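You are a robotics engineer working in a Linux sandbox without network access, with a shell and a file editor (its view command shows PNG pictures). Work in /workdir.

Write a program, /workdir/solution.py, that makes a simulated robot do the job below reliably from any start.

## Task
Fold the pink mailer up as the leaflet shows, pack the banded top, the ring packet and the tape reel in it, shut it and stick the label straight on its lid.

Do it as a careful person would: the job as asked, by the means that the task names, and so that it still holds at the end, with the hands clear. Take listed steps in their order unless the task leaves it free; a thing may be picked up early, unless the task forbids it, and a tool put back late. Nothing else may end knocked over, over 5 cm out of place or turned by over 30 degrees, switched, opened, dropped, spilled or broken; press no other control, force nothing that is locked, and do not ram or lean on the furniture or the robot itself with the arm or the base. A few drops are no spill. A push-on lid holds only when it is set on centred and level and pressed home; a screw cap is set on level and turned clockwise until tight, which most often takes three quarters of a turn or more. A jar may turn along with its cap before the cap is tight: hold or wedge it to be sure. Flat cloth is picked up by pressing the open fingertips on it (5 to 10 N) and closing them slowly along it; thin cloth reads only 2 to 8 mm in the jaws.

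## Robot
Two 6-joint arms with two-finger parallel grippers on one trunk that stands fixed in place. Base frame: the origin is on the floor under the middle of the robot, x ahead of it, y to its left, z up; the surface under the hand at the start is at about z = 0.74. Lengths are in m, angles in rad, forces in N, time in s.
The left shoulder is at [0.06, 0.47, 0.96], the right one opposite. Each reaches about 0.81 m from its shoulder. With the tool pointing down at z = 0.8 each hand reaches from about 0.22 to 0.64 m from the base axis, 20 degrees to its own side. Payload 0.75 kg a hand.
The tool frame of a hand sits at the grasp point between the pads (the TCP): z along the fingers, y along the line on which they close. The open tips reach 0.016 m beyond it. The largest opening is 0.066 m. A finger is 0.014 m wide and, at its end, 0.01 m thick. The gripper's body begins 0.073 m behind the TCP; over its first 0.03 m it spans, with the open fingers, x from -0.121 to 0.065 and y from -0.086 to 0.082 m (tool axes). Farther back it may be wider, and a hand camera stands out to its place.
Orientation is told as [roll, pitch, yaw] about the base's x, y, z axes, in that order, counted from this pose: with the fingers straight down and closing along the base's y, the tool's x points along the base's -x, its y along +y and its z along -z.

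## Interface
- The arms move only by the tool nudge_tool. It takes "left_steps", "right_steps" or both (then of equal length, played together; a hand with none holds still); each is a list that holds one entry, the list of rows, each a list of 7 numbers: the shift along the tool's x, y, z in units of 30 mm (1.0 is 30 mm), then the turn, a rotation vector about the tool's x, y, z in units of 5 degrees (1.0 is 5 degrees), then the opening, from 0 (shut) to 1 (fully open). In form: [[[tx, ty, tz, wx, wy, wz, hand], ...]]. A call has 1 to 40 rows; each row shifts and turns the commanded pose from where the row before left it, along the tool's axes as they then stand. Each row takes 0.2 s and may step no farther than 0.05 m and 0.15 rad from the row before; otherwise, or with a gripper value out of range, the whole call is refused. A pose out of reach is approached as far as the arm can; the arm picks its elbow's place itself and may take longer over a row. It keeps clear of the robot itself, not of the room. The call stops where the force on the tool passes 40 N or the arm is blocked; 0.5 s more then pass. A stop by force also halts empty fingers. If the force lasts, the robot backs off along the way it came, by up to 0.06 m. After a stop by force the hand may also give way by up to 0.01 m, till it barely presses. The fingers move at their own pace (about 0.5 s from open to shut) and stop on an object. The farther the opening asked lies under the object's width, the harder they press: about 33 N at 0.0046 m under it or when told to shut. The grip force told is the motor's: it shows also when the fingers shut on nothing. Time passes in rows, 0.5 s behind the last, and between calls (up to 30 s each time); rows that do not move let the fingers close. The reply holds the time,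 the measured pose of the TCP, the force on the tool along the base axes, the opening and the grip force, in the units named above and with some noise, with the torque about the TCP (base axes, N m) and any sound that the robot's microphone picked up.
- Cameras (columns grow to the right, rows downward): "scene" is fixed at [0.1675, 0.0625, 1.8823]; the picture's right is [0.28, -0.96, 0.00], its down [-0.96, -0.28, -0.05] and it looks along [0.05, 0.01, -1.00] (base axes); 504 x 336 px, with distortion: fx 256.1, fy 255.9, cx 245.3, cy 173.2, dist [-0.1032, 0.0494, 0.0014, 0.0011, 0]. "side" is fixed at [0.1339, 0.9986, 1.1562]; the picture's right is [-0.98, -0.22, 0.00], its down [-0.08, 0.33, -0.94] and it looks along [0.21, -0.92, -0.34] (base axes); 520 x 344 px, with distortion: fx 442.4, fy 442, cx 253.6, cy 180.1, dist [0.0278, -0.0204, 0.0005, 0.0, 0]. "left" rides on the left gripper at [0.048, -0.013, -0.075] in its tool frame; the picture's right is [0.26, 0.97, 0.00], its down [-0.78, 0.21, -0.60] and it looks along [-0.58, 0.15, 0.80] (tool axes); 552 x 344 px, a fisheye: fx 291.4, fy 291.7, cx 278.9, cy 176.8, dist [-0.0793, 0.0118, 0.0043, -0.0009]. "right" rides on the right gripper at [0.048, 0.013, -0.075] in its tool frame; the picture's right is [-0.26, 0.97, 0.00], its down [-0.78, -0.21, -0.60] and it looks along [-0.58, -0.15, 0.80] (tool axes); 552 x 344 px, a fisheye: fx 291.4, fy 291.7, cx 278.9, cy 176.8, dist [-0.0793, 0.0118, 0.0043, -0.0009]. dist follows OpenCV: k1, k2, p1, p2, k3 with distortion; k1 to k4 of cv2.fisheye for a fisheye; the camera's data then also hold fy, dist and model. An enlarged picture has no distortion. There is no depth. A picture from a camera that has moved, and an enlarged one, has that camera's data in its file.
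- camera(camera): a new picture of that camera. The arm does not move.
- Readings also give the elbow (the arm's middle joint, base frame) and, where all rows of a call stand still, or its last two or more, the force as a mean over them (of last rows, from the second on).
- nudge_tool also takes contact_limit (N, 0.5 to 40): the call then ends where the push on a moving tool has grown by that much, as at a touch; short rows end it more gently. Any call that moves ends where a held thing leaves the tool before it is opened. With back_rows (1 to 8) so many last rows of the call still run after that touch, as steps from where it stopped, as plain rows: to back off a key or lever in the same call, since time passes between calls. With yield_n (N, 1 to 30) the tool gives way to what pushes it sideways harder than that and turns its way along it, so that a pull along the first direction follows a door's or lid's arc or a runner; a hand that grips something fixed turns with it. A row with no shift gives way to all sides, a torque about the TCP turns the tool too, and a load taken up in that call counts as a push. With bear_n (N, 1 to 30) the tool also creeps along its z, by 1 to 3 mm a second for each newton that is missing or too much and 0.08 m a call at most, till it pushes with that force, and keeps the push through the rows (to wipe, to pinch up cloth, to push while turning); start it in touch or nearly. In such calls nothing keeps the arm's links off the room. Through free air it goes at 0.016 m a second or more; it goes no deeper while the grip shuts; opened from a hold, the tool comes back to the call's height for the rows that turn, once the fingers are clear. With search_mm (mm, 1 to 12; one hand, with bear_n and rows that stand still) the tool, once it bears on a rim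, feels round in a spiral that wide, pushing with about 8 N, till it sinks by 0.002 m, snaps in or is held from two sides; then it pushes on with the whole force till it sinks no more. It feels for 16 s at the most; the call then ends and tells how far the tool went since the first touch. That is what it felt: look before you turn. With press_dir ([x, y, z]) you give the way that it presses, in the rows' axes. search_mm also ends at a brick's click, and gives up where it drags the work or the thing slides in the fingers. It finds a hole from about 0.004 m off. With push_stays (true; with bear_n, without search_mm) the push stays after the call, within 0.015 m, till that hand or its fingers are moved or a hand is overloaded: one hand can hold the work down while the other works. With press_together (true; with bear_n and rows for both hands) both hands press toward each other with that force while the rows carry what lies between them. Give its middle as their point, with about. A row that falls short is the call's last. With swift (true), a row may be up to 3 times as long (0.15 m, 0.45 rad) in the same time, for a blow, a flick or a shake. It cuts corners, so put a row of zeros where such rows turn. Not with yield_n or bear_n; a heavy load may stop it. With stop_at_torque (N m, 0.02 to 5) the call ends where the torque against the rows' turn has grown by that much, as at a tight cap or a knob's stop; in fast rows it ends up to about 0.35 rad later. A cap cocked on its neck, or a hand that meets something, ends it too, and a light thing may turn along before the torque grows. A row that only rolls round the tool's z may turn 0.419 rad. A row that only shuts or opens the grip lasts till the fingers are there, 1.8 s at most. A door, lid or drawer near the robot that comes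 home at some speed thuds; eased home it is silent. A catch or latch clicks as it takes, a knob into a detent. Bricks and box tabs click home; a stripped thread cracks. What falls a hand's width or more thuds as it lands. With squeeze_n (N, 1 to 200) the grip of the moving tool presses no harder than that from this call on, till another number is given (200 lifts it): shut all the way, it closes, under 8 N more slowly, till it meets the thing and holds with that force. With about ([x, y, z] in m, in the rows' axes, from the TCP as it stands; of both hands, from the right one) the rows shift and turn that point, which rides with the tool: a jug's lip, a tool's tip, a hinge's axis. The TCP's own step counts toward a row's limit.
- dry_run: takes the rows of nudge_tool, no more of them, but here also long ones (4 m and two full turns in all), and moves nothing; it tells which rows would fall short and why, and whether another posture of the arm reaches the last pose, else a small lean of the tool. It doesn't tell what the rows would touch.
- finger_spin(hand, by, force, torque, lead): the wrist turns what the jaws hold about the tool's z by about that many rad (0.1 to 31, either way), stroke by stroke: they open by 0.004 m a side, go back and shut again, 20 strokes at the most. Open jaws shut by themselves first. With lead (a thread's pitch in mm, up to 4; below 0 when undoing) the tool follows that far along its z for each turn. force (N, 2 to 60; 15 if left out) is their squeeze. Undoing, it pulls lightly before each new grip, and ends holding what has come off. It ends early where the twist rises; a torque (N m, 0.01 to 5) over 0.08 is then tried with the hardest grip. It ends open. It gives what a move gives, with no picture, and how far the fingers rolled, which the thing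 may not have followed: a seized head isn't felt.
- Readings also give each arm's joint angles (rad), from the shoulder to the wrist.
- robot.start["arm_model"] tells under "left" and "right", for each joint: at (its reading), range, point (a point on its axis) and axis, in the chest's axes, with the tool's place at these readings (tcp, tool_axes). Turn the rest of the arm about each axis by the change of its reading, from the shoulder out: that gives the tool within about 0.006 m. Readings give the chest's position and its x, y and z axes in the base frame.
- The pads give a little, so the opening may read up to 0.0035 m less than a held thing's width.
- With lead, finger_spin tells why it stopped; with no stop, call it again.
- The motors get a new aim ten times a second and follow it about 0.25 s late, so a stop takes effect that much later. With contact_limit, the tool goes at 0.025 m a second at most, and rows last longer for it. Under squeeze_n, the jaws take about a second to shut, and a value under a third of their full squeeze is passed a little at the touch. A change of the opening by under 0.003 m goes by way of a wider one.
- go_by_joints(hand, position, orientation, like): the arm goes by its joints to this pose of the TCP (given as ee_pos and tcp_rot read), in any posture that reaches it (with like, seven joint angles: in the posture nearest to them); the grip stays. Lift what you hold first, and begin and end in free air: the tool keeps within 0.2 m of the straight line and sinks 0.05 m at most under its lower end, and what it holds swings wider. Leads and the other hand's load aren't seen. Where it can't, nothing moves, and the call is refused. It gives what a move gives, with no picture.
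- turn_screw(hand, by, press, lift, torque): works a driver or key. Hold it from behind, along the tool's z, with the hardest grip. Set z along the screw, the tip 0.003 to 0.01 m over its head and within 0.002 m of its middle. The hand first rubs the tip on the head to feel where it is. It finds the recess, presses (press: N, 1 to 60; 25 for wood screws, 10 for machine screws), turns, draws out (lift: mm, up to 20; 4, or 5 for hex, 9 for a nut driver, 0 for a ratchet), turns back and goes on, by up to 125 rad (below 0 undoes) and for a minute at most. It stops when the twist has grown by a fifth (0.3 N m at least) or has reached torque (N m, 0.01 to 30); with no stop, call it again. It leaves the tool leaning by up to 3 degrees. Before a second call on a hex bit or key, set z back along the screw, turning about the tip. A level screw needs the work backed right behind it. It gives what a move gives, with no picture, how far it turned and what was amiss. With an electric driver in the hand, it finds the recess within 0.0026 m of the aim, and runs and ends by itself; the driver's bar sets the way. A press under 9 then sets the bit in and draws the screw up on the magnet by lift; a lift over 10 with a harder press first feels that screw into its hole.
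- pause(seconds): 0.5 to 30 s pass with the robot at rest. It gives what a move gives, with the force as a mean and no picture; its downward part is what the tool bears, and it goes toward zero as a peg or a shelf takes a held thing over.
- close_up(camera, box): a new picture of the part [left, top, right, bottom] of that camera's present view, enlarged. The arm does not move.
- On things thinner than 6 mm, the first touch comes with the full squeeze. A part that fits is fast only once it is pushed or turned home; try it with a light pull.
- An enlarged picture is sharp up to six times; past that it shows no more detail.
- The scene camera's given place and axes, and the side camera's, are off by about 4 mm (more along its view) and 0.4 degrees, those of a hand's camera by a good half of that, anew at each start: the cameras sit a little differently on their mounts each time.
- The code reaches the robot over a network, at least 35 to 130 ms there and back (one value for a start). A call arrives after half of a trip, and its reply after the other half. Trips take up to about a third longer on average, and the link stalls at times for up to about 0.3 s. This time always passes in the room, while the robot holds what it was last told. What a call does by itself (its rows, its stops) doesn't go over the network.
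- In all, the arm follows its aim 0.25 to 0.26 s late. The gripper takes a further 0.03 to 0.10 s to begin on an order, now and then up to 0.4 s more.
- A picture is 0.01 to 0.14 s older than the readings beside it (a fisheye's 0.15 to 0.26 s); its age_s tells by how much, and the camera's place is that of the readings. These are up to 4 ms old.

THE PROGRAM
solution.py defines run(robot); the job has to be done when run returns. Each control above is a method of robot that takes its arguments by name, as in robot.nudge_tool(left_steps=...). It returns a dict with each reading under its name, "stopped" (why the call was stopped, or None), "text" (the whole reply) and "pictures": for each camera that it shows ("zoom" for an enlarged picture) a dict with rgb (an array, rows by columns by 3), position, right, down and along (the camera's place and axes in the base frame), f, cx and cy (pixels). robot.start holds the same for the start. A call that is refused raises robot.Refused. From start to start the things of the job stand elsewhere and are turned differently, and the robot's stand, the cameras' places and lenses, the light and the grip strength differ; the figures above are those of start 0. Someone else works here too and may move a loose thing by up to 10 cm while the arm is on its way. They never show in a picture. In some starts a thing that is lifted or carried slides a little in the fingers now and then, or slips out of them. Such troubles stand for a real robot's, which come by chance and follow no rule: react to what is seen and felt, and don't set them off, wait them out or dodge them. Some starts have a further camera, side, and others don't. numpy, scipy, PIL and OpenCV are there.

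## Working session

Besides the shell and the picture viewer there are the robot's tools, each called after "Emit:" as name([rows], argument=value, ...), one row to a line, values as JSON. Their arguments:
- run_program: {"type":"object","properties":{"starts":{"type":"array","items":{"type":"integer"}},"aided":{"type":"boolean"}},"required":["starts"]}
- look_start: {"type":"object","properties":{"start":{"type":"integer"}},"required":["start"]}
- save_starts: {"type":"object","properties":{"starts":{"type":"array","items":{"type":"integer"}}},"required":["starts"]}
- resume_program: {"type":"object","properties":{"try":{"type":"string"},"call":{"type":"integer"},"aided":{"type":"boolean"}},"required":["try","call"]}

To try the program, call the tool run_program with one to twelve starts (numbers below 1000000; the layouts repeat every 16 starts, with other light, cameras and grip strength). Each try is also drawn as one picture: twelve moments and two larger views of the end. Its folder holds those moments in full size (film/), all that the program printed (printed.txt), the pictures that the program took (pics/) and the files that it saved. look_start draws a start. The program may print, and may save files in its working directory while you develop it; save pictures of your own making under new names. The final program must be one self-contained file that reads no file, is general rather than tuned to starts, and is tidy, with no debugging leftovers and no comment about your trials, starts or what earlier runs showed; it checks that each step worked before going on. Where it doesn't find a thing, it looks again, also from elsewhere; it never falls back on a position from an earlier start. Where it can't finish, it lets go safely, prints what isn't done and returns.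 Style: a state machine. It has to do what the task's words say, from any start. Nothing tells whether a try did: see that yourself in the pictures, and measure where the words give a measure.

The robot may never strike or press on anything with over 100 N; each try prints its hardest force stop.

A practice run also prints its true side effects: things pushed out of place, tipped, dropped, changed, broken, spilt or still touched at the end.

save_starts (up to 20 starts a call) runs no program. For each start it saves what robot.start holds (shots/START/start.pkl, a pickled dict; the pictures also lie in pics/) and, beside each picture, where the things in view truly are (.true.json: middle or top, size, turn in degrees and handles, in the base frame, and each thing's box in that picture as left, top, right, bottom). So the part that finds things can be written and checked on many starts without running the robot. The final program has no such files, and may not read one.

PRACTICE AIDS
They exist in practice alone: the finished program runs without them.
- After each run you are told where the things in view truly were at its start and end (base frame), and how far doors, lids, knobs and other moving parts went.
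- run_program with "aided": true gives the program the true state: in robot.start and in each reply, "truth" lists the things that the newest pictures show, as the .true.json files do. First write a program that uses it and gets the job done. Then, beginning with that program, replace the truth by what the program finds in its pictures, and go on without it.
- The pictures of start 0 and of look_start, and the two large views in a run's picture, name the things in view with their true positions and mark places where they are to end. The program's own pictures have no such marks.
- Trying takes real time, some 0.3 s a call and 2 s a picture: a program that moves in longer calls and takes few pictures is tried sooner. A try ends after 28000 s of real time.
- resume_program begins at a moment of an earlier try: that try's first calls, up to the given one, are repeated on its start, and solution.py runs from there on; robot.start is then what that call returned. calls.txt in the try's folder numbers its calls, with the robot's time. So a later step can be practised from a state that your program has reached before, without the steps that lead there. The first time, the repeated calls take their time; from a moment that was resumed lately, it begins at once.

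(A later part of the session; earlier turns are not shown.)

```bash
cd /workdir && cat src/d_job.py
```

```text
# ---------------------------------------------------------------- the state machine

TRIES = 4
FOLDING_X, ERECTING_X, STATION_X, STATION_Y = 0.415, 0.385, 0.355, 0.03
# While one hand works on a side wall, the other holds the flat flap or the finished wall opposite.
OPPOSITE = {"left": "flap", "right": "side"}
# After trouble a state is entered again, except for these, which start over from an earlier one.
START_OVER = {("lift_walls",): ("square_up",), ("shut",): ("crease_lid",), ("press_home",): ("shut",),
              ("smooth_label",): ("stick_label",),
              **{("roll_side", h): ("erect_walls", h, OPPOSITE[h], 84, ("roll_side", h)) for h in HANDS}}
WALLS = {"back": (55, 100), "front": (55, 100)}
OPEN_LID = {"lid": (-6, 75), "tuck": (0, 115)}
ANY_LID = {**OPEN_LID, "lid": (-6, 102)}


class Job(Work):
    """Each state does one step, checks it, and gives the state that follows, with that state's arguments."""

    def __init__(self, robot):
        super().__init__(robot)
        self.undone = ["fold the mailer up", *("pack the " + name for name in GOODS), "shut the lid", "stick the label on"]
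        self.least_x = self.feeder = self.line = None

    def run(self):
        state, troubles = ("survey",), Counter()
        while state:
            try:
                state = self.enter(*state)
            except (Trouble, ValueError) as trouble:
                self.let_go()
                troubles[state] += 1
                if troubles[state] == TRIES:
                    print("Stopped: %s. Not done: %s." % (trouble, "; ".join(self.undone)))
                    return
                state = START_OVER.get(state, state)

    def enter(self, name, *arguments):
        return getattr(self, name)(*arguments)

    def done(self, goal):
        with suppress(ValueError):
            self.undone.remove(goal)

    # -- getting ready

    def survey(self):
        """Find the blank, and use it as the target by which arms and cameras are calibrated."""
        self.hands_off()
        self.limber()
        self.place, above = self.search_blank()
        views = [found for hand in HANDS for found in self.blank_views(hand)]
        again = self.search_blank()[0]
        require(np.abs((again.x - self.place.x) / [0.003, 0.003, 0.02]).max() < 1, "the blank has moved")
        self.place = calibrate_arms(self.body, self.place, views)
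        calibrate_scene(self.body, self.place, above)
        return ("make_room",)

    def make_room(self):
        """Choose the line on which the blank fits between the feeder and the board, and clear goods off it."""
        label = self.search_label()
        self.feeder = label.at(corners((-60, -20), (60, 100), 0))[:, 1].max()
        self.least_x = max(0.30, label.x[0] - 0.01)
        self.park("right")
        for _ in range(len(GOODS) + 1):
            view, low, high = next(self.table_views())
            plan = Plan(view, low, high, TABLE + BOARD, 0.003)
            self.line = np.clip(board_edge(plan) - 0.275, self.feeder + 0.25, max(0, self.feeder + 0.28))
            spots = {name: find_good(view, name, low, high, TABLE + 0.014) for name in GOODS}
            spots = {name: spot for name, spot in spots.items() if spot is not None}
            near = [name for name, spot in spots.items() if footprint(name, spot)[:, 1].min() < self.line + 0.268]
            if not near:
                return ("square_up",)
            self.move_aside(near[0], spots, plan, self.line + 0.29)
        raise Trouble("the goods could not be moved out of the mailer's way")

    def square_up(self):
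        """Lay the blank square to the robot, with its lid beyond the feeder."""
        self.hands_off()
        goal = Place(self.least_x, self.line, 0)
        for _ in range(6):
            self.look()
            if self.folds.get("back", 0) > 15:
                return ("fold_back",)
            if np.abs((goal.x - self.place.x) / [0.008, 0.012, 0.05]).max() < 1:
                return ("lift_walls",)
            self.shove(goal)
        raise Trouble("the mailer could not be squared up")

    # -- folding

    def lift_walls(self):
        """Get both long walls off the table."""
        self.hold("right", "floor")
        if self.folds.get("back", 0) <= 15:
            self.pinch_flap("left")
            self.unpin()
            self.loose = {"back": (0, 100)}
            self.tip_blank()
            self.break_creases()
            self.park("right")
            self.unpin()
            self.pin("left", "flap")
            self.look()
        require(self.folds["back"] > 15, "the back wall did not rise")
        return ("fold_back",)

    def fold_back(self):
        """Fold the back wall far over, so that it springs back no farther than upright."""
        self.hold("left", "flap")
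        for least in (81, 78, 70):
            self.drag(Place(max(0.37, self.least_x), self.line, 0))
            self.overfold_back(150)
            self.hold("left", "flap")
            if self.folds["back"] > least:
                return ("fold_front",)
        raise Trouble("the back wall does not stand")

    def fold_front(self):
        self.hold("left", "flap")
        self.drag(Place(FOLDING_X, self.line, 0))
        self.overfold_front(150)
        self.loose["front"] = (0, 100)
        self.hold("left", "flap")
        require(self.folds["front"] > 60, "the front wall does not stand")
        self.loose = dict(WALLS)
        return "fold_ears", "right"

    def fold_ears(self, hand):
        self.hold(other(hand), "flap")
        self.drag(Place(FOLDING_X, self.line, 0))
        for wall in WALLS:
            self.push_ear(hand, wall)
        self.spread_ears(hand)
        return ("fold_ears", "left") if hand == "right" else ("erect_walls", "left", "flap", 84, ("raise_side", "left"))

    def erect_walls(self, hand, spot, upright, then):
        """Bring both long walls to an angle, or as near to it as they will stay."""
        self.hold(other(hand), spot)
        if spot == "flap":
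            self.drag(Place(ERECTING_X, self.line, 0))
        self.loose.pop("front", None)
        for slack in (0, 2, 10):
            self.look_aside(hand, WALLS)
            leaning = [wall for wall in WALLS if self.folds[wall] < upright - slack]
            if not leaning:
                return then
            for wall in leaning:
                self.erect(hand, wall)
        raise Trouble("the long walls do not stay upright")

    def raise_side(self, hand):
        outer = hand + " outer"
        self.hold(other(hand), OPPOSITE[hand])
        self.loose[outer] = (0, 70)
        if self.folds.get(outer, 0) < 30:
            self.pinch_flap(hand)
            self.stand_flap(hand)
            self.hold(other(hand), OPPOSITE[hand])
        require(self.folds[outer] > 30, "the %s side wall did not rise" % hand)
        return "erect_walls", hand, OPPOSITE[hand], 83, ("roll_side", hand)

    def roll_side(self, hand):
        """Roll a side wall over the ears till its tab clicks."""
        clicks, outer = self.body.clicks, hand + " outer"
        self.loose[outer] = (15, 92)
        self.roll_flap(hand)
        require(self.body.clicks > clicks, "the tab of the %s side wall did not click" % hand)
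        del self.loose[outer]
        self.folds.update({outer: 90, hand + " top": 82, hand + " inner": 98})
        if hand == "left":
            return "shift", max(STATION_Y, self.feeder + 0.315), ("raise_side", "right")
        return "shift", STATION_Y, ("erect_walls", "right", "side", 79, ("shift", STATION_Y, ("pack", 0)))

    def shift(self, y, then):
        """Bring the mailer to where the hands have room beside it."""
        goal = Place(STATION_X, y, 0)
        for _ in range(3):
            self.hands_off()
            self.look()
            if np.abs((goal.x - self.place.x) / [0.015, 0.018, 0.1]).max() < 1:
                return then
            self.carry("left", goal)
        raise Trouble("the mailer did not slide along")

    # -- packing

    def pack(self, index):
        self.done("fold the mailer up")
        name = list(GOODS)[index]
        self.hands_off()
        self.look()
        spot = self.search_good(name)
        if (np.abs(self.place.local(vec(*spot[:2], TABLE))[:2]) > (70, 45)).any():
            self.lay_in(name, spot)
        self.done("pack the " + name)
        return ("pack", index + 1) if index + 1 < len(GOODS) else ("fold_tuck",)

    # -- shutting

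    def fold_tuck(self):
        self.hold("left", "side")
        self.look_aside("right", {**WALLS, **OPEN_LID})
        self.roll_tuck("right")
        self.look_aside("right", {**WALLS, **OPEN_LID})
        require(self.folds["tuck"] > 35, "the tuck flap is not folded")
        return self.next_wing()

    def next_wing(self):
        for hand in ("right", "left"):
            if self.folds.get(hand + " wing", 0) < 70:
                return "fold_wing", hand
        return ("crease_lid",)

    def fold_wing(self, hand):
        """Fold a wing of the lid in, and check it from the other side, where it shows against the table."""
        wing = hand + " wing"
        self.hold(other(hand), "side")
        self.look_aside(hand, {**WALLS, **OPEN_LID})
        self.pinch_wing(hand)
        self.hands_off()
        self.look()
        self.folds[wing] = 0
        self.look_aside(other(hand), {wing: (0, 100), **WALLS, **OPEN_LID})
        require(self.folds[wing] >= 70, "the %s wing of the lid is not folded" % hand)
        return self.next_wing()

    def look_at_lid(self):
        self.hands_off()
        self.look(ANY_LID, 0.4)
        self.look_aside("left", {**WALLS, **ANY_LID})

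    def crease_lid(self):
        """Bend the lid's crease once, so that the lid follows a light touch afterwards."""
        self.hands_off()
        self.look()
        self.look_aside("left", {**WALLS, **ANY_LID})
        if self.lid_gap() > 70:
            self.park("left")
            self.bend_lid("left")
        return ("shut",)

    def shut(self, upright=76):
        self.look_at_lid()
        if not self.tucked():
            require(self.lid_gap() < 75, "the lid's crease is not bent")
            if self.folds["front"] < upright:
                return "erect_walls", "left", "side", 79, ("shut", 0)
            self.park("left")
            self.tuck_in("left")
        return ("press_home",)

    def tucked(self):
        return self.lid_gap() < 20 or self.lid_gap() < 44 and self.folds["tuck"] > 85

    def press_home(self):
        self.look_at_lid()
        require(self.tucked(), "the tuck flap is not behind the front wall")
        self.press_lid("left")
        self.look_aside("left", {**WALLS, **ANY_LID})
        require(self.lid_gap() < 8, "the lid does not stay shut")
        self.done("shut the lid")
        return ("stick_label",) if self.undone else None

    # -- the label

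    def stick_label(self):
        self.hands_off()
        self.look()
        self.peel(self.search_label())
        self.lay_label()
        return ("smooth_label",)

    def smooth_label(self):
        self.hands_off()
        self.look(least=0.3)
        goal = self.label_goal()
        self.dab(goal + [*self.see_label(goal, vec(0, 0))[:2], 0])
        self.hands_off()
        self.look(least=0.3)
        self.done("stick the label on")
        if abs(self.see_label(self.label_goal(), vec(0, 0))[2]) > np.radians(6):
            print("Not done: the label is on the lid, but not straight.")
        return ("press_home",)


def run(robot):
    Job(robot).run()
```

```bash
cd /workdir && cat src/c_work.py
```

```text
# ---------------------------------------------------------------- the hands' work

# Where a hand presses the mailer down: fingertips, tool axes, opening, and how far aside it comes in.
HOLDS = {"floor": (vec(0, -15, 6), tool(0, 33), 0, 0), "floor front": (vec(0, -28, 6), tool(0, 33), 0, 0),
         "front": (vec(20, -75, 6), tool(0, 22, -90), 0, 0), "flap": (vec(142, 0, 6), tool(0, 33), 1, 0),
         "side": (vec(75, -14, 80), tool(0, 36), 0.72, 25)}
FLAP_END, FLAP_GRIP = (232.8, -22), (215, -22)
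CARRY_HEIGHT = TABLE + 0.145


class Anchor:
    """A hand that presses the mailer down, with its pose and the mailer's place at one moment."""

    def __init__(self, arm, spot, place):
        self.arm, self.hand, self.spot, self.place = arm, arm.hand, spot, place
        self.p, self.R = arm.pose()

    def place_now(self):
        """The card has gone where the hand has."""
        p, R = self.arm.pose()
        yaw = turn_of(R @ self.R.T)[2]
        return Place(*(p + rot_z(yaw) @ (self.place.origin - self.p))[:2], self.place.x[2] + yaw)

    def pose_for(self, goal):
        return goal.at(self.place.local(self.p)), goal.R @ self.place.R.T @ self.R


class Work:
    """The motions of the job, and what is known of the mailer. Poses in the mailer's frame are written for the right
    hand; the left hand's are their mirror images."""

    def __init__(self, robot):
        self.body = Body(robot)
        self.arms = self.body.arms
        self.place = None
        self.folds = {}
        self.loose = {}
        self.anchor = None
        self.carried = {}

    def way(self, hand, p=None, R=None, force=None, place=None, **rest):
        place = place or self.place
        mirror = np.diag([SIGN[hand], 1.0, 1.0])
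        return Way(None if p is None else place.at(mirror @ p),
                   None if R is None else place.R @ mirror @ R @ np.diag([1.0, SIGN[hand], 1.0]),
                   force=None if force is None else place.R @ mirror @ force, **rest)

    def tip(self, hand):
        return self.place.local(self.arms[hand].pose()[0]) * [SIGN[hand], 1, 1]

    def miss(self, hand):
        """How far (mm) the fingertips are from where they were sent."""
        return self.body.error(hand) @ self.place.R / MM * [SIGN[hand], 1, 1]

    def point(self, panel, uv, folds):
        """Where a point of a panel is with these folds."""
        R, t = panel_frames(folds)[panel]
        return R @ vec(*uv, CARD / 2) + t

    def go(self, hand, *ways, free=False, **options):
        self.body.move({hand: [self.way(hand, **w) for w in ways]}, free, **options)

    def fly(self, hand, p, R, like=PLAIN):
        way = self.way(hand, p, R)
        self.body.jump(hand, way.p, way.R, like)

    def park(self, hand):
        p = vec(0.30, -0.42 * SIGN[hand], 1.03)
        if np.linalg.norm(self.arms[hand].pose()[0] - p) > 0.01:
            self.body.jump(hand, p, DOWN)

    # -- letting go

    def put_back(self, hand):
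        if hand in self.carried:
            p, R, width = self.carried.pop(hand)
            if self.arms[hand].width > width:
                here = self.arms[hand].pose()[0]
                self.body.move({hand: [Way(vec(*here[:2], max(here[2], CARRY_HEIGHT))), Way(vec(*p[:2], CARRY_HEIGHT), R),
                                       Way(p + 0.02 * EZ), Way(p + 0.002 * EZ, speed=0.03)]}, holding=True)

    def withdraw(self, hand):
        arm = self.arms[hand]
        p, R = arm.pose()
        if p[2] < TABLE + 0.26:
            grip = max(arm.grip, min(1, arm.width / 0.066 + 0.2))
            self.body.move({hand: [Way(p, R, grip, 0 * EZ, rows=3), Way(rows=2)]}, squeeze_n=200)
            self.body.move({hand: [Way(p - 0.09 * R[:, 2], speed=0.05)]})
            self.body.move({hand: [Way(p - 0.09 * R[:, 2] + 0.05 * EZ)]})

    def let_go(self):
        """Put back what is carried, open the fingers, draw both hands out and park them; a pressing hand goes last."""
        last, self.anchor = self.anchor and self.anchor.hand, None
        for hand in sorted(HANDS, key=lambda h: h == last):
            for step in (self.put_back, self.withdraw, self.park):
                with suppress(Trouble):
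                    step(hand)

    # -- finding and calibrating

    def limber(self):
        """Move both hands up, down, out and in through free air, to learn their joints' friction."""
        for x, y, z in ((0.36, 0.26, 0.93), (0.36, 0.26, 0.96), (0.40, 0.21, 0.96), (0.40, 0.21, 0.92), (0.36, 0.26, 0.94),
                        (0.39, 0.22, 0.92), (0.39, 0.22, 0.96), (0.35, 0.27, 0.96), (0.35, 0.27, 0.92), (0.30, 0.42, 1.03)):
            self.body.move({h: [Way(vec(x, -y * SIGN[h], z), DOWN, 1, speed=0.1)] for h in HANDS}, free=True)

    def overlook(self, hand, x, y):
        """A picture of the table round a point, taken from above with a hand's camera."""
        R = DOWN @ rot_y(np.radians(20))
        self.body.jump(hand, vec(x - 0.04, y, 1.03), R)
        return self.body.picture(hand)

    def search_blank(self):
        """The flat blank's place, and an enlarged scene picture of it."""
        rough = find_blank(self.body.picture("scene"))
        for hand in HANDS:
            if rough is None:
                rough = find_blank(self.overlook(hand, 0.36, -0.1 * SIGN[hand]))
                self.park(hand)
        require(rough, "the flat mailer was not found")
        above = self.body.from_above(rough.at(blank_outline()[0]))
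        place = fit_blank(above, rough)
        require(place, "the flat mailer was not found")
        return place, above

    def blank_views(self, hand):
        """Pictures of the blank from several sides, each with its camera located by it."""
        views, square = [], Place(*self.place.x[:2], 0)
        ways = [self.way(hand, vec(u, v, w), tool(*angles), place=square, speed=0.12) for u, v, w, *angles in (
            (80, -10, 150, -60, 20, 30), (40, 60, 110, -80, 35, 0), (90, 40, 100, 20, 30, 80),
            (110, 0, 140, -30, 10, -30), (70, -20, 90, -70, 30, -70), (30, 30, 130, -30, 35, -20))]
        self.body.jump(hand, ways[0].p, ways[0].R)
        for way in ways:
            with suppress(Trouble):
                self.body.move({hand: [way, Way(rows=2)]}, free=True)
                view = self.body.picture(hand)
                views.append((view, locate_camera(view, self.place)))
        self.park(hand)
        return [(view, weight) for view, weight in views if weight is not None]

    def look(self, spans=None, least=0.55):
        """Find the mailer from above, with its loose folds and those in `spans`, each within its span of angles."""
        spans = {**self.loose, **(spans or {})}

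        def picture(place, margin):
            poses = self.folds, {**self.folds, **{name: low for name, (low, _) in spans.items()}}
            return self.body.from_above(np.concatenate([rim_points(place, f, self.body.scene.t) for f in poses]), margin)

        found = measure_mailer(picture(self.place, 0.05), self.place, self.folds, spans)
        if found[2] < 0.75:
            rough = find_mailer(picture(self.place, 0.16), self.place, self.folds)
            found = max(found, measure_mailer(picture(rough, 0.05), rough, self.folds, spans), key=lambda f: f[2])
        require(found[2] > least, "the mailer does not look as it should")
        self.believe(*found[:2])

    def believe(self, place, folds):
        self.place, self.folds = place, folds
        if self.anchor:
            self.anchor = Anchor(self.anchor.arm, self.anchor.spot, place)

    def look_aside(self, hand, spans):
        """Measure folds from the side with a hand's camera."""
        self.fly(hand, vec(182, 0, 238), tool(0, 35))
        self.go(hand, dict(grip=1, rows=3))
        place, folds, fit = measure_mailer(self.body.picture(hand), self.place, self.folds, spans)
        require(fit > 0.4, "the mailer does not look as it should from the side")
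        self.believe(Place(place.x[0], *self.place.x[1:]), folds)

    # -- holding the mailer down and moving it

    def pin(self, hand, spot):
        """Stand the fingertips on the card and press."""
        p, R, grip, aside = HOLDS[spot]
        self.fly(hand, p + [aside, 0, 90], R)
        self.go(hand, dict(p=p + [aside, 0, 25], R=R, grip=grip), dict(p=p + 10 * EZ), free=True)
        self.body.settle(hand)
        self.go(hand, dict(p=p, speed=0.02), dict(force=-14 * EZ))
        self.anchor = Anchor(self.arms[hand], spot, self.place)
        if abs(self.miss(hand)[2]) > 2:
            self.bear(self.anchor)

    def bear(self, *anchors):
        """Press with the full force from where the fingertips truly stand."""
        poses = {a.hand: a.arm.pose() for a in anchors}
        self.body.move({h: [Way(p + 3 * MM * EZ, R, force=-14 * EZ), Way(p)] for h, (p, R) in poses.items()})

    def unpin(self):
        anchor, self.anchor = self.anchor, None
        self.place = anchor.place_now()
        self.body.move({anchor.hand: [Way(*anchor.pose_for(self.place), force=0 * EZ)]})
        p, aside = self.tip(anchor.hand), HOLDS[anchor.spot][3]
        self.go(anchor.hand, dict(p=p + [aside / 2, 0, 25], speed=0.04), dict(p=p + [aside, 0, 90]), free=True)

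    def hands_off(self):
        if self.anchor:
            self.park(other(self.anchor.hand))
            self.unpin()
        for hand in HANDS:
            self.park(hand)

    def hold(self, hand, spot):
        """Have one hand press the mailer down and the other one out of the way, and look."""
        if self.anchor and (self.anchor.hand, self.anchor.spot) == (hand, spot) and self.arms[hand].load[2] > 12:
            self.park(other(hand))
        else:
            self.hands_off()
            self.look()
            self.pin(hand, spot)
        expected = self.place
        self.look()
        require(np.linalg.norm(self.place.origin - expected.origin) < 0.02, "the mailer has moved under the hand")

    def drag(self, goal):
        """Bring the mailer to a place with the hand that presses its side flap down; to turn it, with both hands."""
        for _ in range(4):
            off, anchors = np.abs((goal.x - self.place.x) / [0.012, 0.018, 0.07]), [self.anchor]
            if off.max() < 1:
                return
            if off[2] > 1:
                self.pin(other(self.anchor.hand), "flap")
                anchors.append(self.anchor)
            pull, path = 6 * unit(goal.origin - self.place.origin), np.linspace(self.place.x, goal.x, 4)[1:]
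            self.body.move({a.hand: [Way(force=pull - 10 * EZ), *(Way(*a.pose_for(Place(*x)), speed=0.05) for x in path)]
                            for a in anchors})
            self.bear(*anchors)
            if len(anchors) > 1:
                self.unpin()
                self.park(anchors[1].hand)
            self.anchor, self.place = anchors[0], anchors[0].place_now()
            self.look()
        raise Trouble("the mailer did not slide along")

    def shove(self, goal):
        """Drag the flat blank toward a place, with the shut fingers of each hand on a side flap."""
        start = self.place
        end = Place(*goal.x[:2], start.x[2] + np.clip(goal.x[2] - start.x[2], -0.36, 0.36))
        lag = np.clip(end.x - start.x, [-0.009, -0.004, -0.035], [0.009, 0.004, 0.035])
        stance = Place(np.clip(start.x[0], 0.29, 0.35), start.x[1], 0)

        def stand(height, place=start, **rest):
            ways = {h: self.way(h, vec(95, 0, height), tool(0, 15, 90), place=stance, **rest) for h in HANDS}
            return {h: Way(place.at(start.local(w.p)), place.R @ start.R.T @ w.R, 0, w.force, w.speed)
                    for h, w in ways.items()}

        def both(*steps, free=False):
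            self.body.move({h: [s[h] for s in steps] for h in HANDS}, free)

        for hand, way in stand(90).items():
            if np.linalg.norm(turn_of(way.R.T @ self.arms[hand].pose()[1])) > 0.5:
                self.body.jump(hand, way.p, way.R)
        both(stand(90, speed=0.15), stand(12), free=True)
        both(stand(4, speed=0.03), stand(4, force=-6 * EZ))
        both(*[stand(4, Place(*x), speed=0.05) for x in np.linspace(start.x, end.x + lag, 4)[1:]])
        both(stand(4, end, force=0 * EZ), stand(40, end))
        self.place = end

    # -- getting hold of a side flap

    def lift_edge(self, hand, low):
        """Lay the outer finger's pad against the end of a flat side flap, aiming `low` mm under the table's top, bend the
        flap up by friction and ease it back, which leaves its edge off the table. Tells whether the edge came along."""
        def raised(a, aside=(-2, 0, 0), push=10, **rest):
            edge = self.point("right inner", FLAP_END, {"right top": a / 2, "right inner": a / 2}) - (CARD / 2 + low) * EZ
            return dict(p=edge - pad_corner(R, grip, EX) + aside, R=R, grip=grip,
                        force=-push * np.interp(a, [20, 58], [1, 0.5]) * vec(cosd(a), 0, sind(a)), **{"speed": 0.05, **rest})

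        arm, R, grip = self.arms[hand], pad_tool(0, 3), 0.85
        self.go(hand, raised(0, (10, 0, 30), 0, speed=0.1), raised(0, (6, 0, 10), 0), free=True)
        self.body.settle(hand)
        unloaded = arm.width
        self.go(hand, raised(0, (6, 0, 0), 0, speed=0.02), raised(0, rows=3), raised(6, rows=12), *map(raised, (12, 22, 33, 45)),
                dict(rows=5))
        caught = arm.width - unloaded > 0.4 * MM
        self.go(hand, *map(raised, (33, 22, 15) if caught else ()), raised(15, (10, 0, 0), 0), free=True)
        return caught

    def pinch_flap(self, hand):
        """Swing up the end of a side flap and shut the fingers on it. The other hand presses the card down."""
        def raised(a, away=0):
            R = pad_tool(0, np.interp(a, [12, 62], [10, 28]))
            edge = self.point("right inner", FLAP_END, {"right top": a})
            return dict(p=edge - 28 * R[:, 1] * np.sign(R[0, 1]) + 15 * R[:, 2] + away * EX, R=R, grip=0.85, speed=0.06,
                        force=vec(-cosd(a), 0, -sind(a)) * np.interp(a, [30, 55], [4, 0]) * (away == 0))

        self.fly(hand, vec(*FLAP_GRIP, 90), pad_tool(0, 8))
        if self.folds.pop(hand + " top", 0) < 10:
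            for low in (1.8, 2.5, 2.5, 4, 4):
                if self.lift_edge(hand, low):
                    break
        self.go(hand, dict(raised(12.5, 12), speed=0.03), free=True)
        self.go(hand, dict(raised(12.5), rows=3), *[raised(a) for a in np.linspace(12.5, 62, 8)[1:]])
        self.go(hand, dict(p=self.point("right inner", FLAP_GRIP, {"right top": 62}), grip=0.12, rows=5), dict(grip=0),
                dict(rows=2))
        self.check_pinch(hand)
        self.folds[hand + " top"] = 15

    def check_pinch(self, hand):
        require(self.arms[hand].width > 1.2 * MM, "the %s hand does not hold the card" % hand)

    # -- the back and front walls

    def fork(self, a, crease="back"):
        """The right hand's pose with the lid between its open fingers, when the back wall stands at this angle, or
        when the whole blank is raised by this angle about the front crease."""
< truncated lines 307-556 >
...k_held(name)

    def check_held(self, name):
        require(abs(self.arms["left"].width / MM - GOODS[name][1]) < 8, "the %s is not in the hand" % name)

    def move_aside(self, name, spots, plan, least_y):
        spot = spots.pop(name)
        goal = free_spot(plan, name, spot, spots, least_y)
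        self.pick(name, spot, PLAIN)
        self.body.move({"left": [Way(goal + 0.1 * EZ), Way(goal + 0.02 * EZ), Way(goal + 0.002 * EZ, speed=0.03)]}, holding=True)
        del self.carried["left"]
        self.body.move({"left": [Way(grip=1, rows=3), Way(rows=2), Way(goal + 0.12 * EZ)]}, free=True)

    def lay_in(self, name, spot):
        """Pick one of the goods up and lay it in the mailer, on top of those before it."""
        p, R, near = {"banded top": (vec(0, 9, 42), pad_tool(-90, 20, 0, 90), PLAIN),
                      "ring packet": (vec(0, 6, 25), pad_tool(0, 0, -12, 90), CAMERA_AHEAD),
                      "tape reel": (vec(0, 6, 41), pad_tool(0, 0, -12, 90), CAMERA_AHEAD)}[name]
        arm, over = self.arms["left"], p - (125 - p[2]) * R[:, 2]
        beside = self.way("left", vec(200, -40, 145), R, speed=0.1)
        posture = arm.reach(beside.p, beside.R, near)
        self.pick(name, spot, posture)
        half_way = Way((arm.pose(arm.aim)[0] + beside.p) / 2, arm.pose((arm.aim + posture) / 2)[1], speed=0.1)
        self.body.move({"left": [half_way, beside, self.way("left", over)]}, holding=True)
        self.body.settle("left")
        self.go("left", dict(p=p, speed=0.05), holding=True)
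        self.check_held(name)
        short = self.miss("left")[2]
        require(short < 20, "the %s did not go into the mailer" % name)
        del self.carried["left"]
        self.go("left", dict(p=p - max(0, 1.3 * short - 4) * R[:, 2]), dict(grip=(arm.width + 0.009) / 0.066, rows=3), dict(rows=2),
                dict(p=over, speed=0.06), free=True)
        middle, top = self.place.origin[:2], TABLE + 0.02 + 0.016 * list(GOODS).index(name)
        inside = find_good(self.body.picture("left"), name, middle - (0.06, 0.1), middle + (0.06, 0.1), top, MM)
        self.body.move({"left": [beside]}, free=True)
        require(inside is not None, "the %s does not show in the mailer" % name)

    # -- shutting the lid

    def beside(self, panel, u, v, d, rise, folds, **rest):
        """The hand coming from the side, `rise` degrees off level, closing across a panel, `d` mm before its point (u, v)."""
        R, t = panel_frames({**self.folds, **folds})[panel]
        return dict(p=R @ vec(u, v, CARD / 2 + d) + t, R=R @ turn(-np.pi / 2 * EX) @ tool(0, 90 - rise), **rest)

    def roll_tuck(self, hand):
        """Take the tuck flap from the side and roll it over."""
        def at(lid, tuck, u=55, **rest):
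            return self.beside("tuck", u, 255, 0, 4, {"lid": lid, "tuck": tuck}, speed=0.06, **rest)

        lid, tuck = self.folds.get("lid", 0), self.folds.get("tuck", 0)
        self.fly(hand, at(lid, tuck, 170)["p"] + 20 * EZ, at(lid, tuck)["R"], SIDE_ON)
        self.go(hand, at(lid, tuck, 150, grip=0.6), at(lid, tuck, 90), free=True)
        self.body.settle(hand)
        self.go(hand, at(lid, tuck), dict(grip=0.12, rows=3), dict(grip=0), dict(rows=2), squeeze_n=12)
        self.check_pinch(hand)
        self.go(hand, *[at(lid + (24 - lid) * t ** 0.7, tuck + (102 - tuck) * t) for t in np.linspace(0, 1, 9)[1:]])
        self.go(hand, at(16, 78), at(8, 54), dict(grip=0.5, rows=3), at(8, 54, 175), free=True, squeeze_n=200)
        self.folds.update(lid=8, tuck=54)

    def pinch_wing(self, hand):
        """Sweep a wing in with the front finger till the rear one is behind the lid, and pinch it flat."""
        def at(u, s, d, grip=0.55, speed=0.05, **rest):
            return self.beside("lid", u, 122.2 + s, d, 30, {}, grip=grip, speed=speed, **rest)

        self.fly(hand, at(190, 90, -38)["p"], at(190, 90, -38)["R"], SIDE_ON)
        self.go(hand, at(190, 90, -38), at(116, 52, -38), free=True)
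        self.body.settle(hand)
        self.folds["back"] = 91  # The sweep pushes the back wall in as far as it goes.
        self.go(hand, at(116, 52, -28), at(110, 53, -7), at(97, 55, 7), at(79, 57, 12), at(60, 56, 10), at(54, 56, 8, 0.35),
                at(54, 56, 3, 0.13, rows=4), dict(rows=18), squeeze_n=200)
        self.go(hand, at(56, 56, 10), at(115, 62, 10), at(190, 100, 10, speed=0.1), free=True)
        self.folds[hand + " wing"] = 88

    def back_up(self, hand):
        """Set the shut fingertips behind the back wall, so that the box cannot slide back. Gives their place."""
        R = tool(25, 60)
        p = against(R, {"back": 88}, ["back"], (55, 86))
        self.fly(hand, p + [100, 10, 70], R)
        self.go(hand, dict(p=p + [50, 12, 15], R=R, grip=0), dict(p=p + [0, 8, 0]), free=True)
        self.body.settle(hand)
        self.go(hand, dict(p=p, speed=0.02))
        return p

    def back_off(self, hand, backing):
        self.go(hand, dict(p=backing + [10, 7, 0]), dict(p=backing + [100, 10, 70]), free=True)

    def steer(self, hand, backing, ways):
        """Lead the tuck flap, and by it the lid, with a fingertip. The arms are soft, so each step makes up for how far
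        this hand has been held back, and for how far the box has pushed the other one."""
        first, extra = ways[0], np.zeros(3)
        self.fly(hand, first["p"] + [30, 0, 50], first["R"])
        self.go(hand, dict(first, p=first["p"] + 14 * EZ), free=True)
        self.body.settle(hand)
        for way in ways:
            goal = way["p"] + np.clip(self.tip(other(hand))[1] - backing[1], 0, 12) * EY
            self.go(hand, dict(way, p=goal + extra))
            extra = np.clip(extra + 0.8 * (goal - self.tip(hand)), [-12, -8, -10], [12, 22, 4])

    def bend_lid(self, hand):
        """Draw the lid forward by its tuck flap, which stays outside, and let it spring back."""
        def on_tuck(lid, tuck):
            R = pad_tool(-90, np.interp(lid + tuck, [90, 165], [-10, 25]), 25, 90)
            return dict(p=against(R, {"back": 90, "lid": lid, "tuck": tuck}, ["tuck"], (-45, 262)), R=R, grip=0, speed=0.04)

        backing, lid = self.back_up(other(hand)), 90 - self.lid_gap()
        path = [(lid, self.folds["tuck"]), (lid + 4, 70), *((a, 85) for a in np.linspace(lid + 10, 66, 6)), (66, 85)]
        self.steer(hand, backing, [on_tuck(*angles) for angles in path])
        self.go(hand, on_tuck(52, 76), on_tuck(38, 60), on_tuck(30, 44), dict(p=vec(0, -40, 215)),
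                dict(p=vec(120, -40, 220), speed=0.12), free=True)
        self.back_off(other(hand), backing)
        self.folds.update(back=91, lid=32, tuck=55)

    @staticmethod
    def astride(lid, tuck=None, lean=30, wedge=False, reach=56):
        """The open hand over the ridge between lid and tuck flap, with its front fingertip on the flap. As a wedge it has
        its rear one on the lid too. With no angle for the flap only the rear one touches, `reach` mm from the hinge."""
        R = pad_tool(-90, lean, 25, 90)
        frames = panel_frames({"back": 90, "lid": lid, "tuck": tuck or 0})
        front = -R[:, 1] * np.sign(R[1, 1])

        # Each condition is a linear equation in the hand's place and its opening.
        def touch(panel, finger):
            axes, shift = frames[panel]
            ends = [finger * y * front + x * R[:, 0] for x in (-7, 7) for y in (0, 10)]
            return [*axes[:, 2], finger * 33 * front @ axes[:, 2]], axes[:, 2] @ shift - max(ends @ axes[:, 2])

        def along(panel, finger, v):
            axes, shift = frames[panel]
            return [*axes[:, 1], finger * 33 * front @ axes[:, 1]], v + axes[:, 1] @ shift

        wide = (0, 0, 0, 1), 1
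        if tuck is None:
            conditions = touch("lid", -1), along("lid", -1, 122 + reach), wide
        else:
            conditions = touch("tuck", 1), along("tuck", 1, 263), touch("lid", -1) if wedge else wide
        *p, grip = np.linalg.solve(*zip(((1, 0, 0, 0), -45), *conditions))
        return dict(p=vec(*p), R=R, grip=grip, speed=0.04)

    def tuck_in(self, hand):
        """Curl the tuck flap in with the front fingertip, bring the lid down between both fingers till the flap is behind
        the front wall, and press it shut with the rear one before it can spring out again."""
        astride, backing = self.astride, self.back_up(other(hand))
        lid = 90 - self.lid_gap()
        path = [(lid, self.folds["tuck"]), (lid + 4, 72), (lid + 5, 86), (min(lid + 4, 43), 99), (39, 109), (39, 116), (40, 117),
                (44, 117), (48, 117), (52, 116), (56, 115)]
        self.steer(hand, backing, [astride(*angles) for angles in path])
        self.go(hand, dict(astride(57, 115, wedge=True), force=vec(0, 4.7, -2)), dict(rows=2))
        self.go(hand, dict(astride(61, lean=10, reach=48), force=-4 * EZ), dict(astride(72, lean=-5, reach=48), force=-8 * EZ),
                astride(82, lean=-20, reach=54), astride(94, lean=-20, reach=62), dict(rows=10))
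        self.go(hand, dict(force=0 * EZ), dict(p=self.tip(hand) + [20, 0, 60]), dict(p=vec(120, -36, 170), speed=0.12), free=True)
        self.back_off(other(hand), backing)
        self.folds.update(back=90, lid=88, tuck=90)

    def lid_gap(self):
        return 180 - self.folds["back"] - self.folds["lid"]

    def press_lid(self, hand):
        """Press the lid home near its front edge. Rocking it back under the fingers bends its crease past square, so that
        it stays down; rocking it forward leaves the back wall upright."""
        def at(gap, aside=0 * EZ):
            return dict(p=against(R, {"back": 89, "lid": 91 - gap}, ["lid"], (22, 196)) + aside, R=R, grip=0, speed=0.04)

        R, gap = tool(-30, 15), max(self.lid_gap(), 8)
        self.fly(hand, at(gap)["p"] + [20, 0, 70], R)
        self.go(hand, at(gap, 14 * EZ), free=True)
        self.body.settle(hand)
        self.go(hand, *map(at, np.linspace(gap, -2, 5)), dict(force=-9 * EZ), dict(rows=3), at(-2, 16 * EY), dict(rows=2))
        self.body.call("pause", seconds=15)
        self.go(hand, at(-2, -12 * EY), dict(rows=3))
        self.go(hand, dict(at(0, -4 * EY), force=0 * EZ), dict(p=at(0)["p"] + [20, 0, 70], speed=0.06), free=True)
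        self.folds.update(back=90, lid=90, tuck=88)

    # -- the label

    def search_label(self):
        """Look for the label on its feeder, first with the right arm out of the way, then with that hand's camera."""
        self.body.jump("right", vec(0.16, -0.62, 1.05), rot_z(-0.9) @ DOWN)
        for low, high in (((0.19, -0.62), (0.52, -0.15)), ((0.17, -0.8), (0.66, 0.1))):
            label = find_label(self.body.from_above(corners(low, high, FEEDER_TOP), 0), low, high)
            if label:
                return label
        for y in (-0.5, -0.3):
            label = find_label(self.overlook("right", 0.35, y), (0.19, y - 0.16), (0.55, y + 0.16))
            if label:
                return label
        raise Trouble("the label was not found")

    def peel(self, label):
        """Look at the label with the hand's camera, pinch the corner that overhangs the feeder, and lift it off."""
        over = self.way("right", vec(20, -45, 160), tool(0, 20, 90), place=label)
        self.body.jump("right", over.p, over.R)
        self.go("right", dict(grip=1, rows=3))
        seen = find_label(self.body.picture("right"), label.x[:2] - 0.09, label.x[:2] + 0.09, MM,
                          np.degrees(label.x[2]) + vec(-6, 0, 6))
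        require(seen, "the label is not where it was")
        p, slants = vec(*LABEL_PINCH, 75), (tool(0, 60, 90), tool(0, 56, 99), tool(6, 54, 100), tool(10, 48, 100))
        entry = self.way("right", p + [52, -8, 50], slants[1], place=seen)
        self.body.jump("right", entry.p, entry.R, SIDE_ON)
        R = next((R for R in slants if self.body.has_room(
            "right", *[self.way("right", p + aside, R, place=seen) for aside in ((35, -10, 4), (17, -7, 2), (0, -4, 0))])), None)
        require(R is not None, "the label is out of reach")
        self.go("right", dict(p=p + [35, -7, 4], R=R, grip=0.3, place=seen), free=True)
        self.body.settle("right")
        self.go("right", dict(p=p, speed=0.03, place=seen), dict(grip=0, rows=3), dict(rows=3),
                dict(p=p + [0, -2, 45], speed=0.03, place=seen), dict(p=p + [0, 0, 85], place=seen), squeeze_n=200)
        self.carried["right"] = seen.at(p + 20 * EZ), seen.R @ R, -1

    def label_goal(self):
        return self.point("lid", (20, 169.7), self.folds) + CARD / 2 * EZ

    def see_label(self, centre, slope):
        """How far a label over the lid is from a point, and its turn."""
        view = self.body.from_above(self.place.at(centre + corners((-60, -60), (60, 60), 0)))
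        found = fit_label(view, self.place, centre, slope)
        require(found is not None, "the label does not show over the lid")
        return found

    def lay_label(self):
        """Line the held label up over the lid by eye, tack it with the other hand, and let go."""
        goal = vec(*self.label_goal()[:2], 76)
        R, p = tool(0, 75, 90), goal + [LABEL_PINCH[0] - 4, LABEL_PINCH[1], 14]
        self.go("right", dict(p=p + [120, 0, 65], R=R, speed=0.1), dict(p=p + 16 * EZ), free=True)
        for _ in range(4):
            self.body.settle("right", within=MM)
            miss = self.see_label(goal + [1, 0, self.tip("right")[2] - 84], vec(0.38, -0.06)) + [0, 0, LABEL_DROOP]
            back = rot_z(-miss[2])
            p, R = goal + back @ (vec(*self.tip("right")[:2], p[2]) - goal - [miss[0], miss[1], 0]), back @ R
            if np.abs(miss / [3, 1.2, 0.015]).max() < 1:
                break
            self.go("right", dict(p=p + 16 * EZ, R=R, speed=0.03), free=True)
        self.go("right", dict(p=p, R=R, speed=0.02))
        del self.carried["right"]
        tack = goal * [-1, 1, 1] + [19, 0, 4]
        self.fly("left", tack + [60, 0, 80], tool(0, 30))
        self.go("left", dict(p=tack + 12 * EZ, R=tool(0, 30), grip=0.7), free=True)
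        self.body.settle("left")
        self.go("left", dict(p=tack, speed=0.02), dict(force=-6 * EZ), dict(rows=3))
        self.go("right", dict(p=p + 4 * EZ, grip=0.15, rows=3), dict(rows=2), dict(p=p + [30, 0, 4], speed=0.02),
                dict(p=p + [90, 0, 40]), free=True)
        self.go("left", dict(force=0 * EZ), dict(p=tack + [10, 0, 50]), free=True)

    def dab(self, middle):
        """Press the label down all over with the shut fingertips."""
        R, ways = tool(0, 5), []
        for k, u in enumerate((22, 7, -7, -22)):
            for v in vec(-32, -11, 11, 32) * (-1) ** k:
                p = middle * [-1, 1, 1] + [u, v, 0]
                ways += [dict(p=p + 9 * EZ, R=R, grip=0), dict(p=p, speed=0.04), dict(force=-6 * EZ), dict(rows=2),
                         dict(p=p + 9 * EZ, force=0 * EZ)]
        self.fly("left", ways[0]["p"] + 60 * EZ, R)
        self.go("left", *ways, dict(p=ways[-1]["p"] + 60 * EZ), free=True)
```

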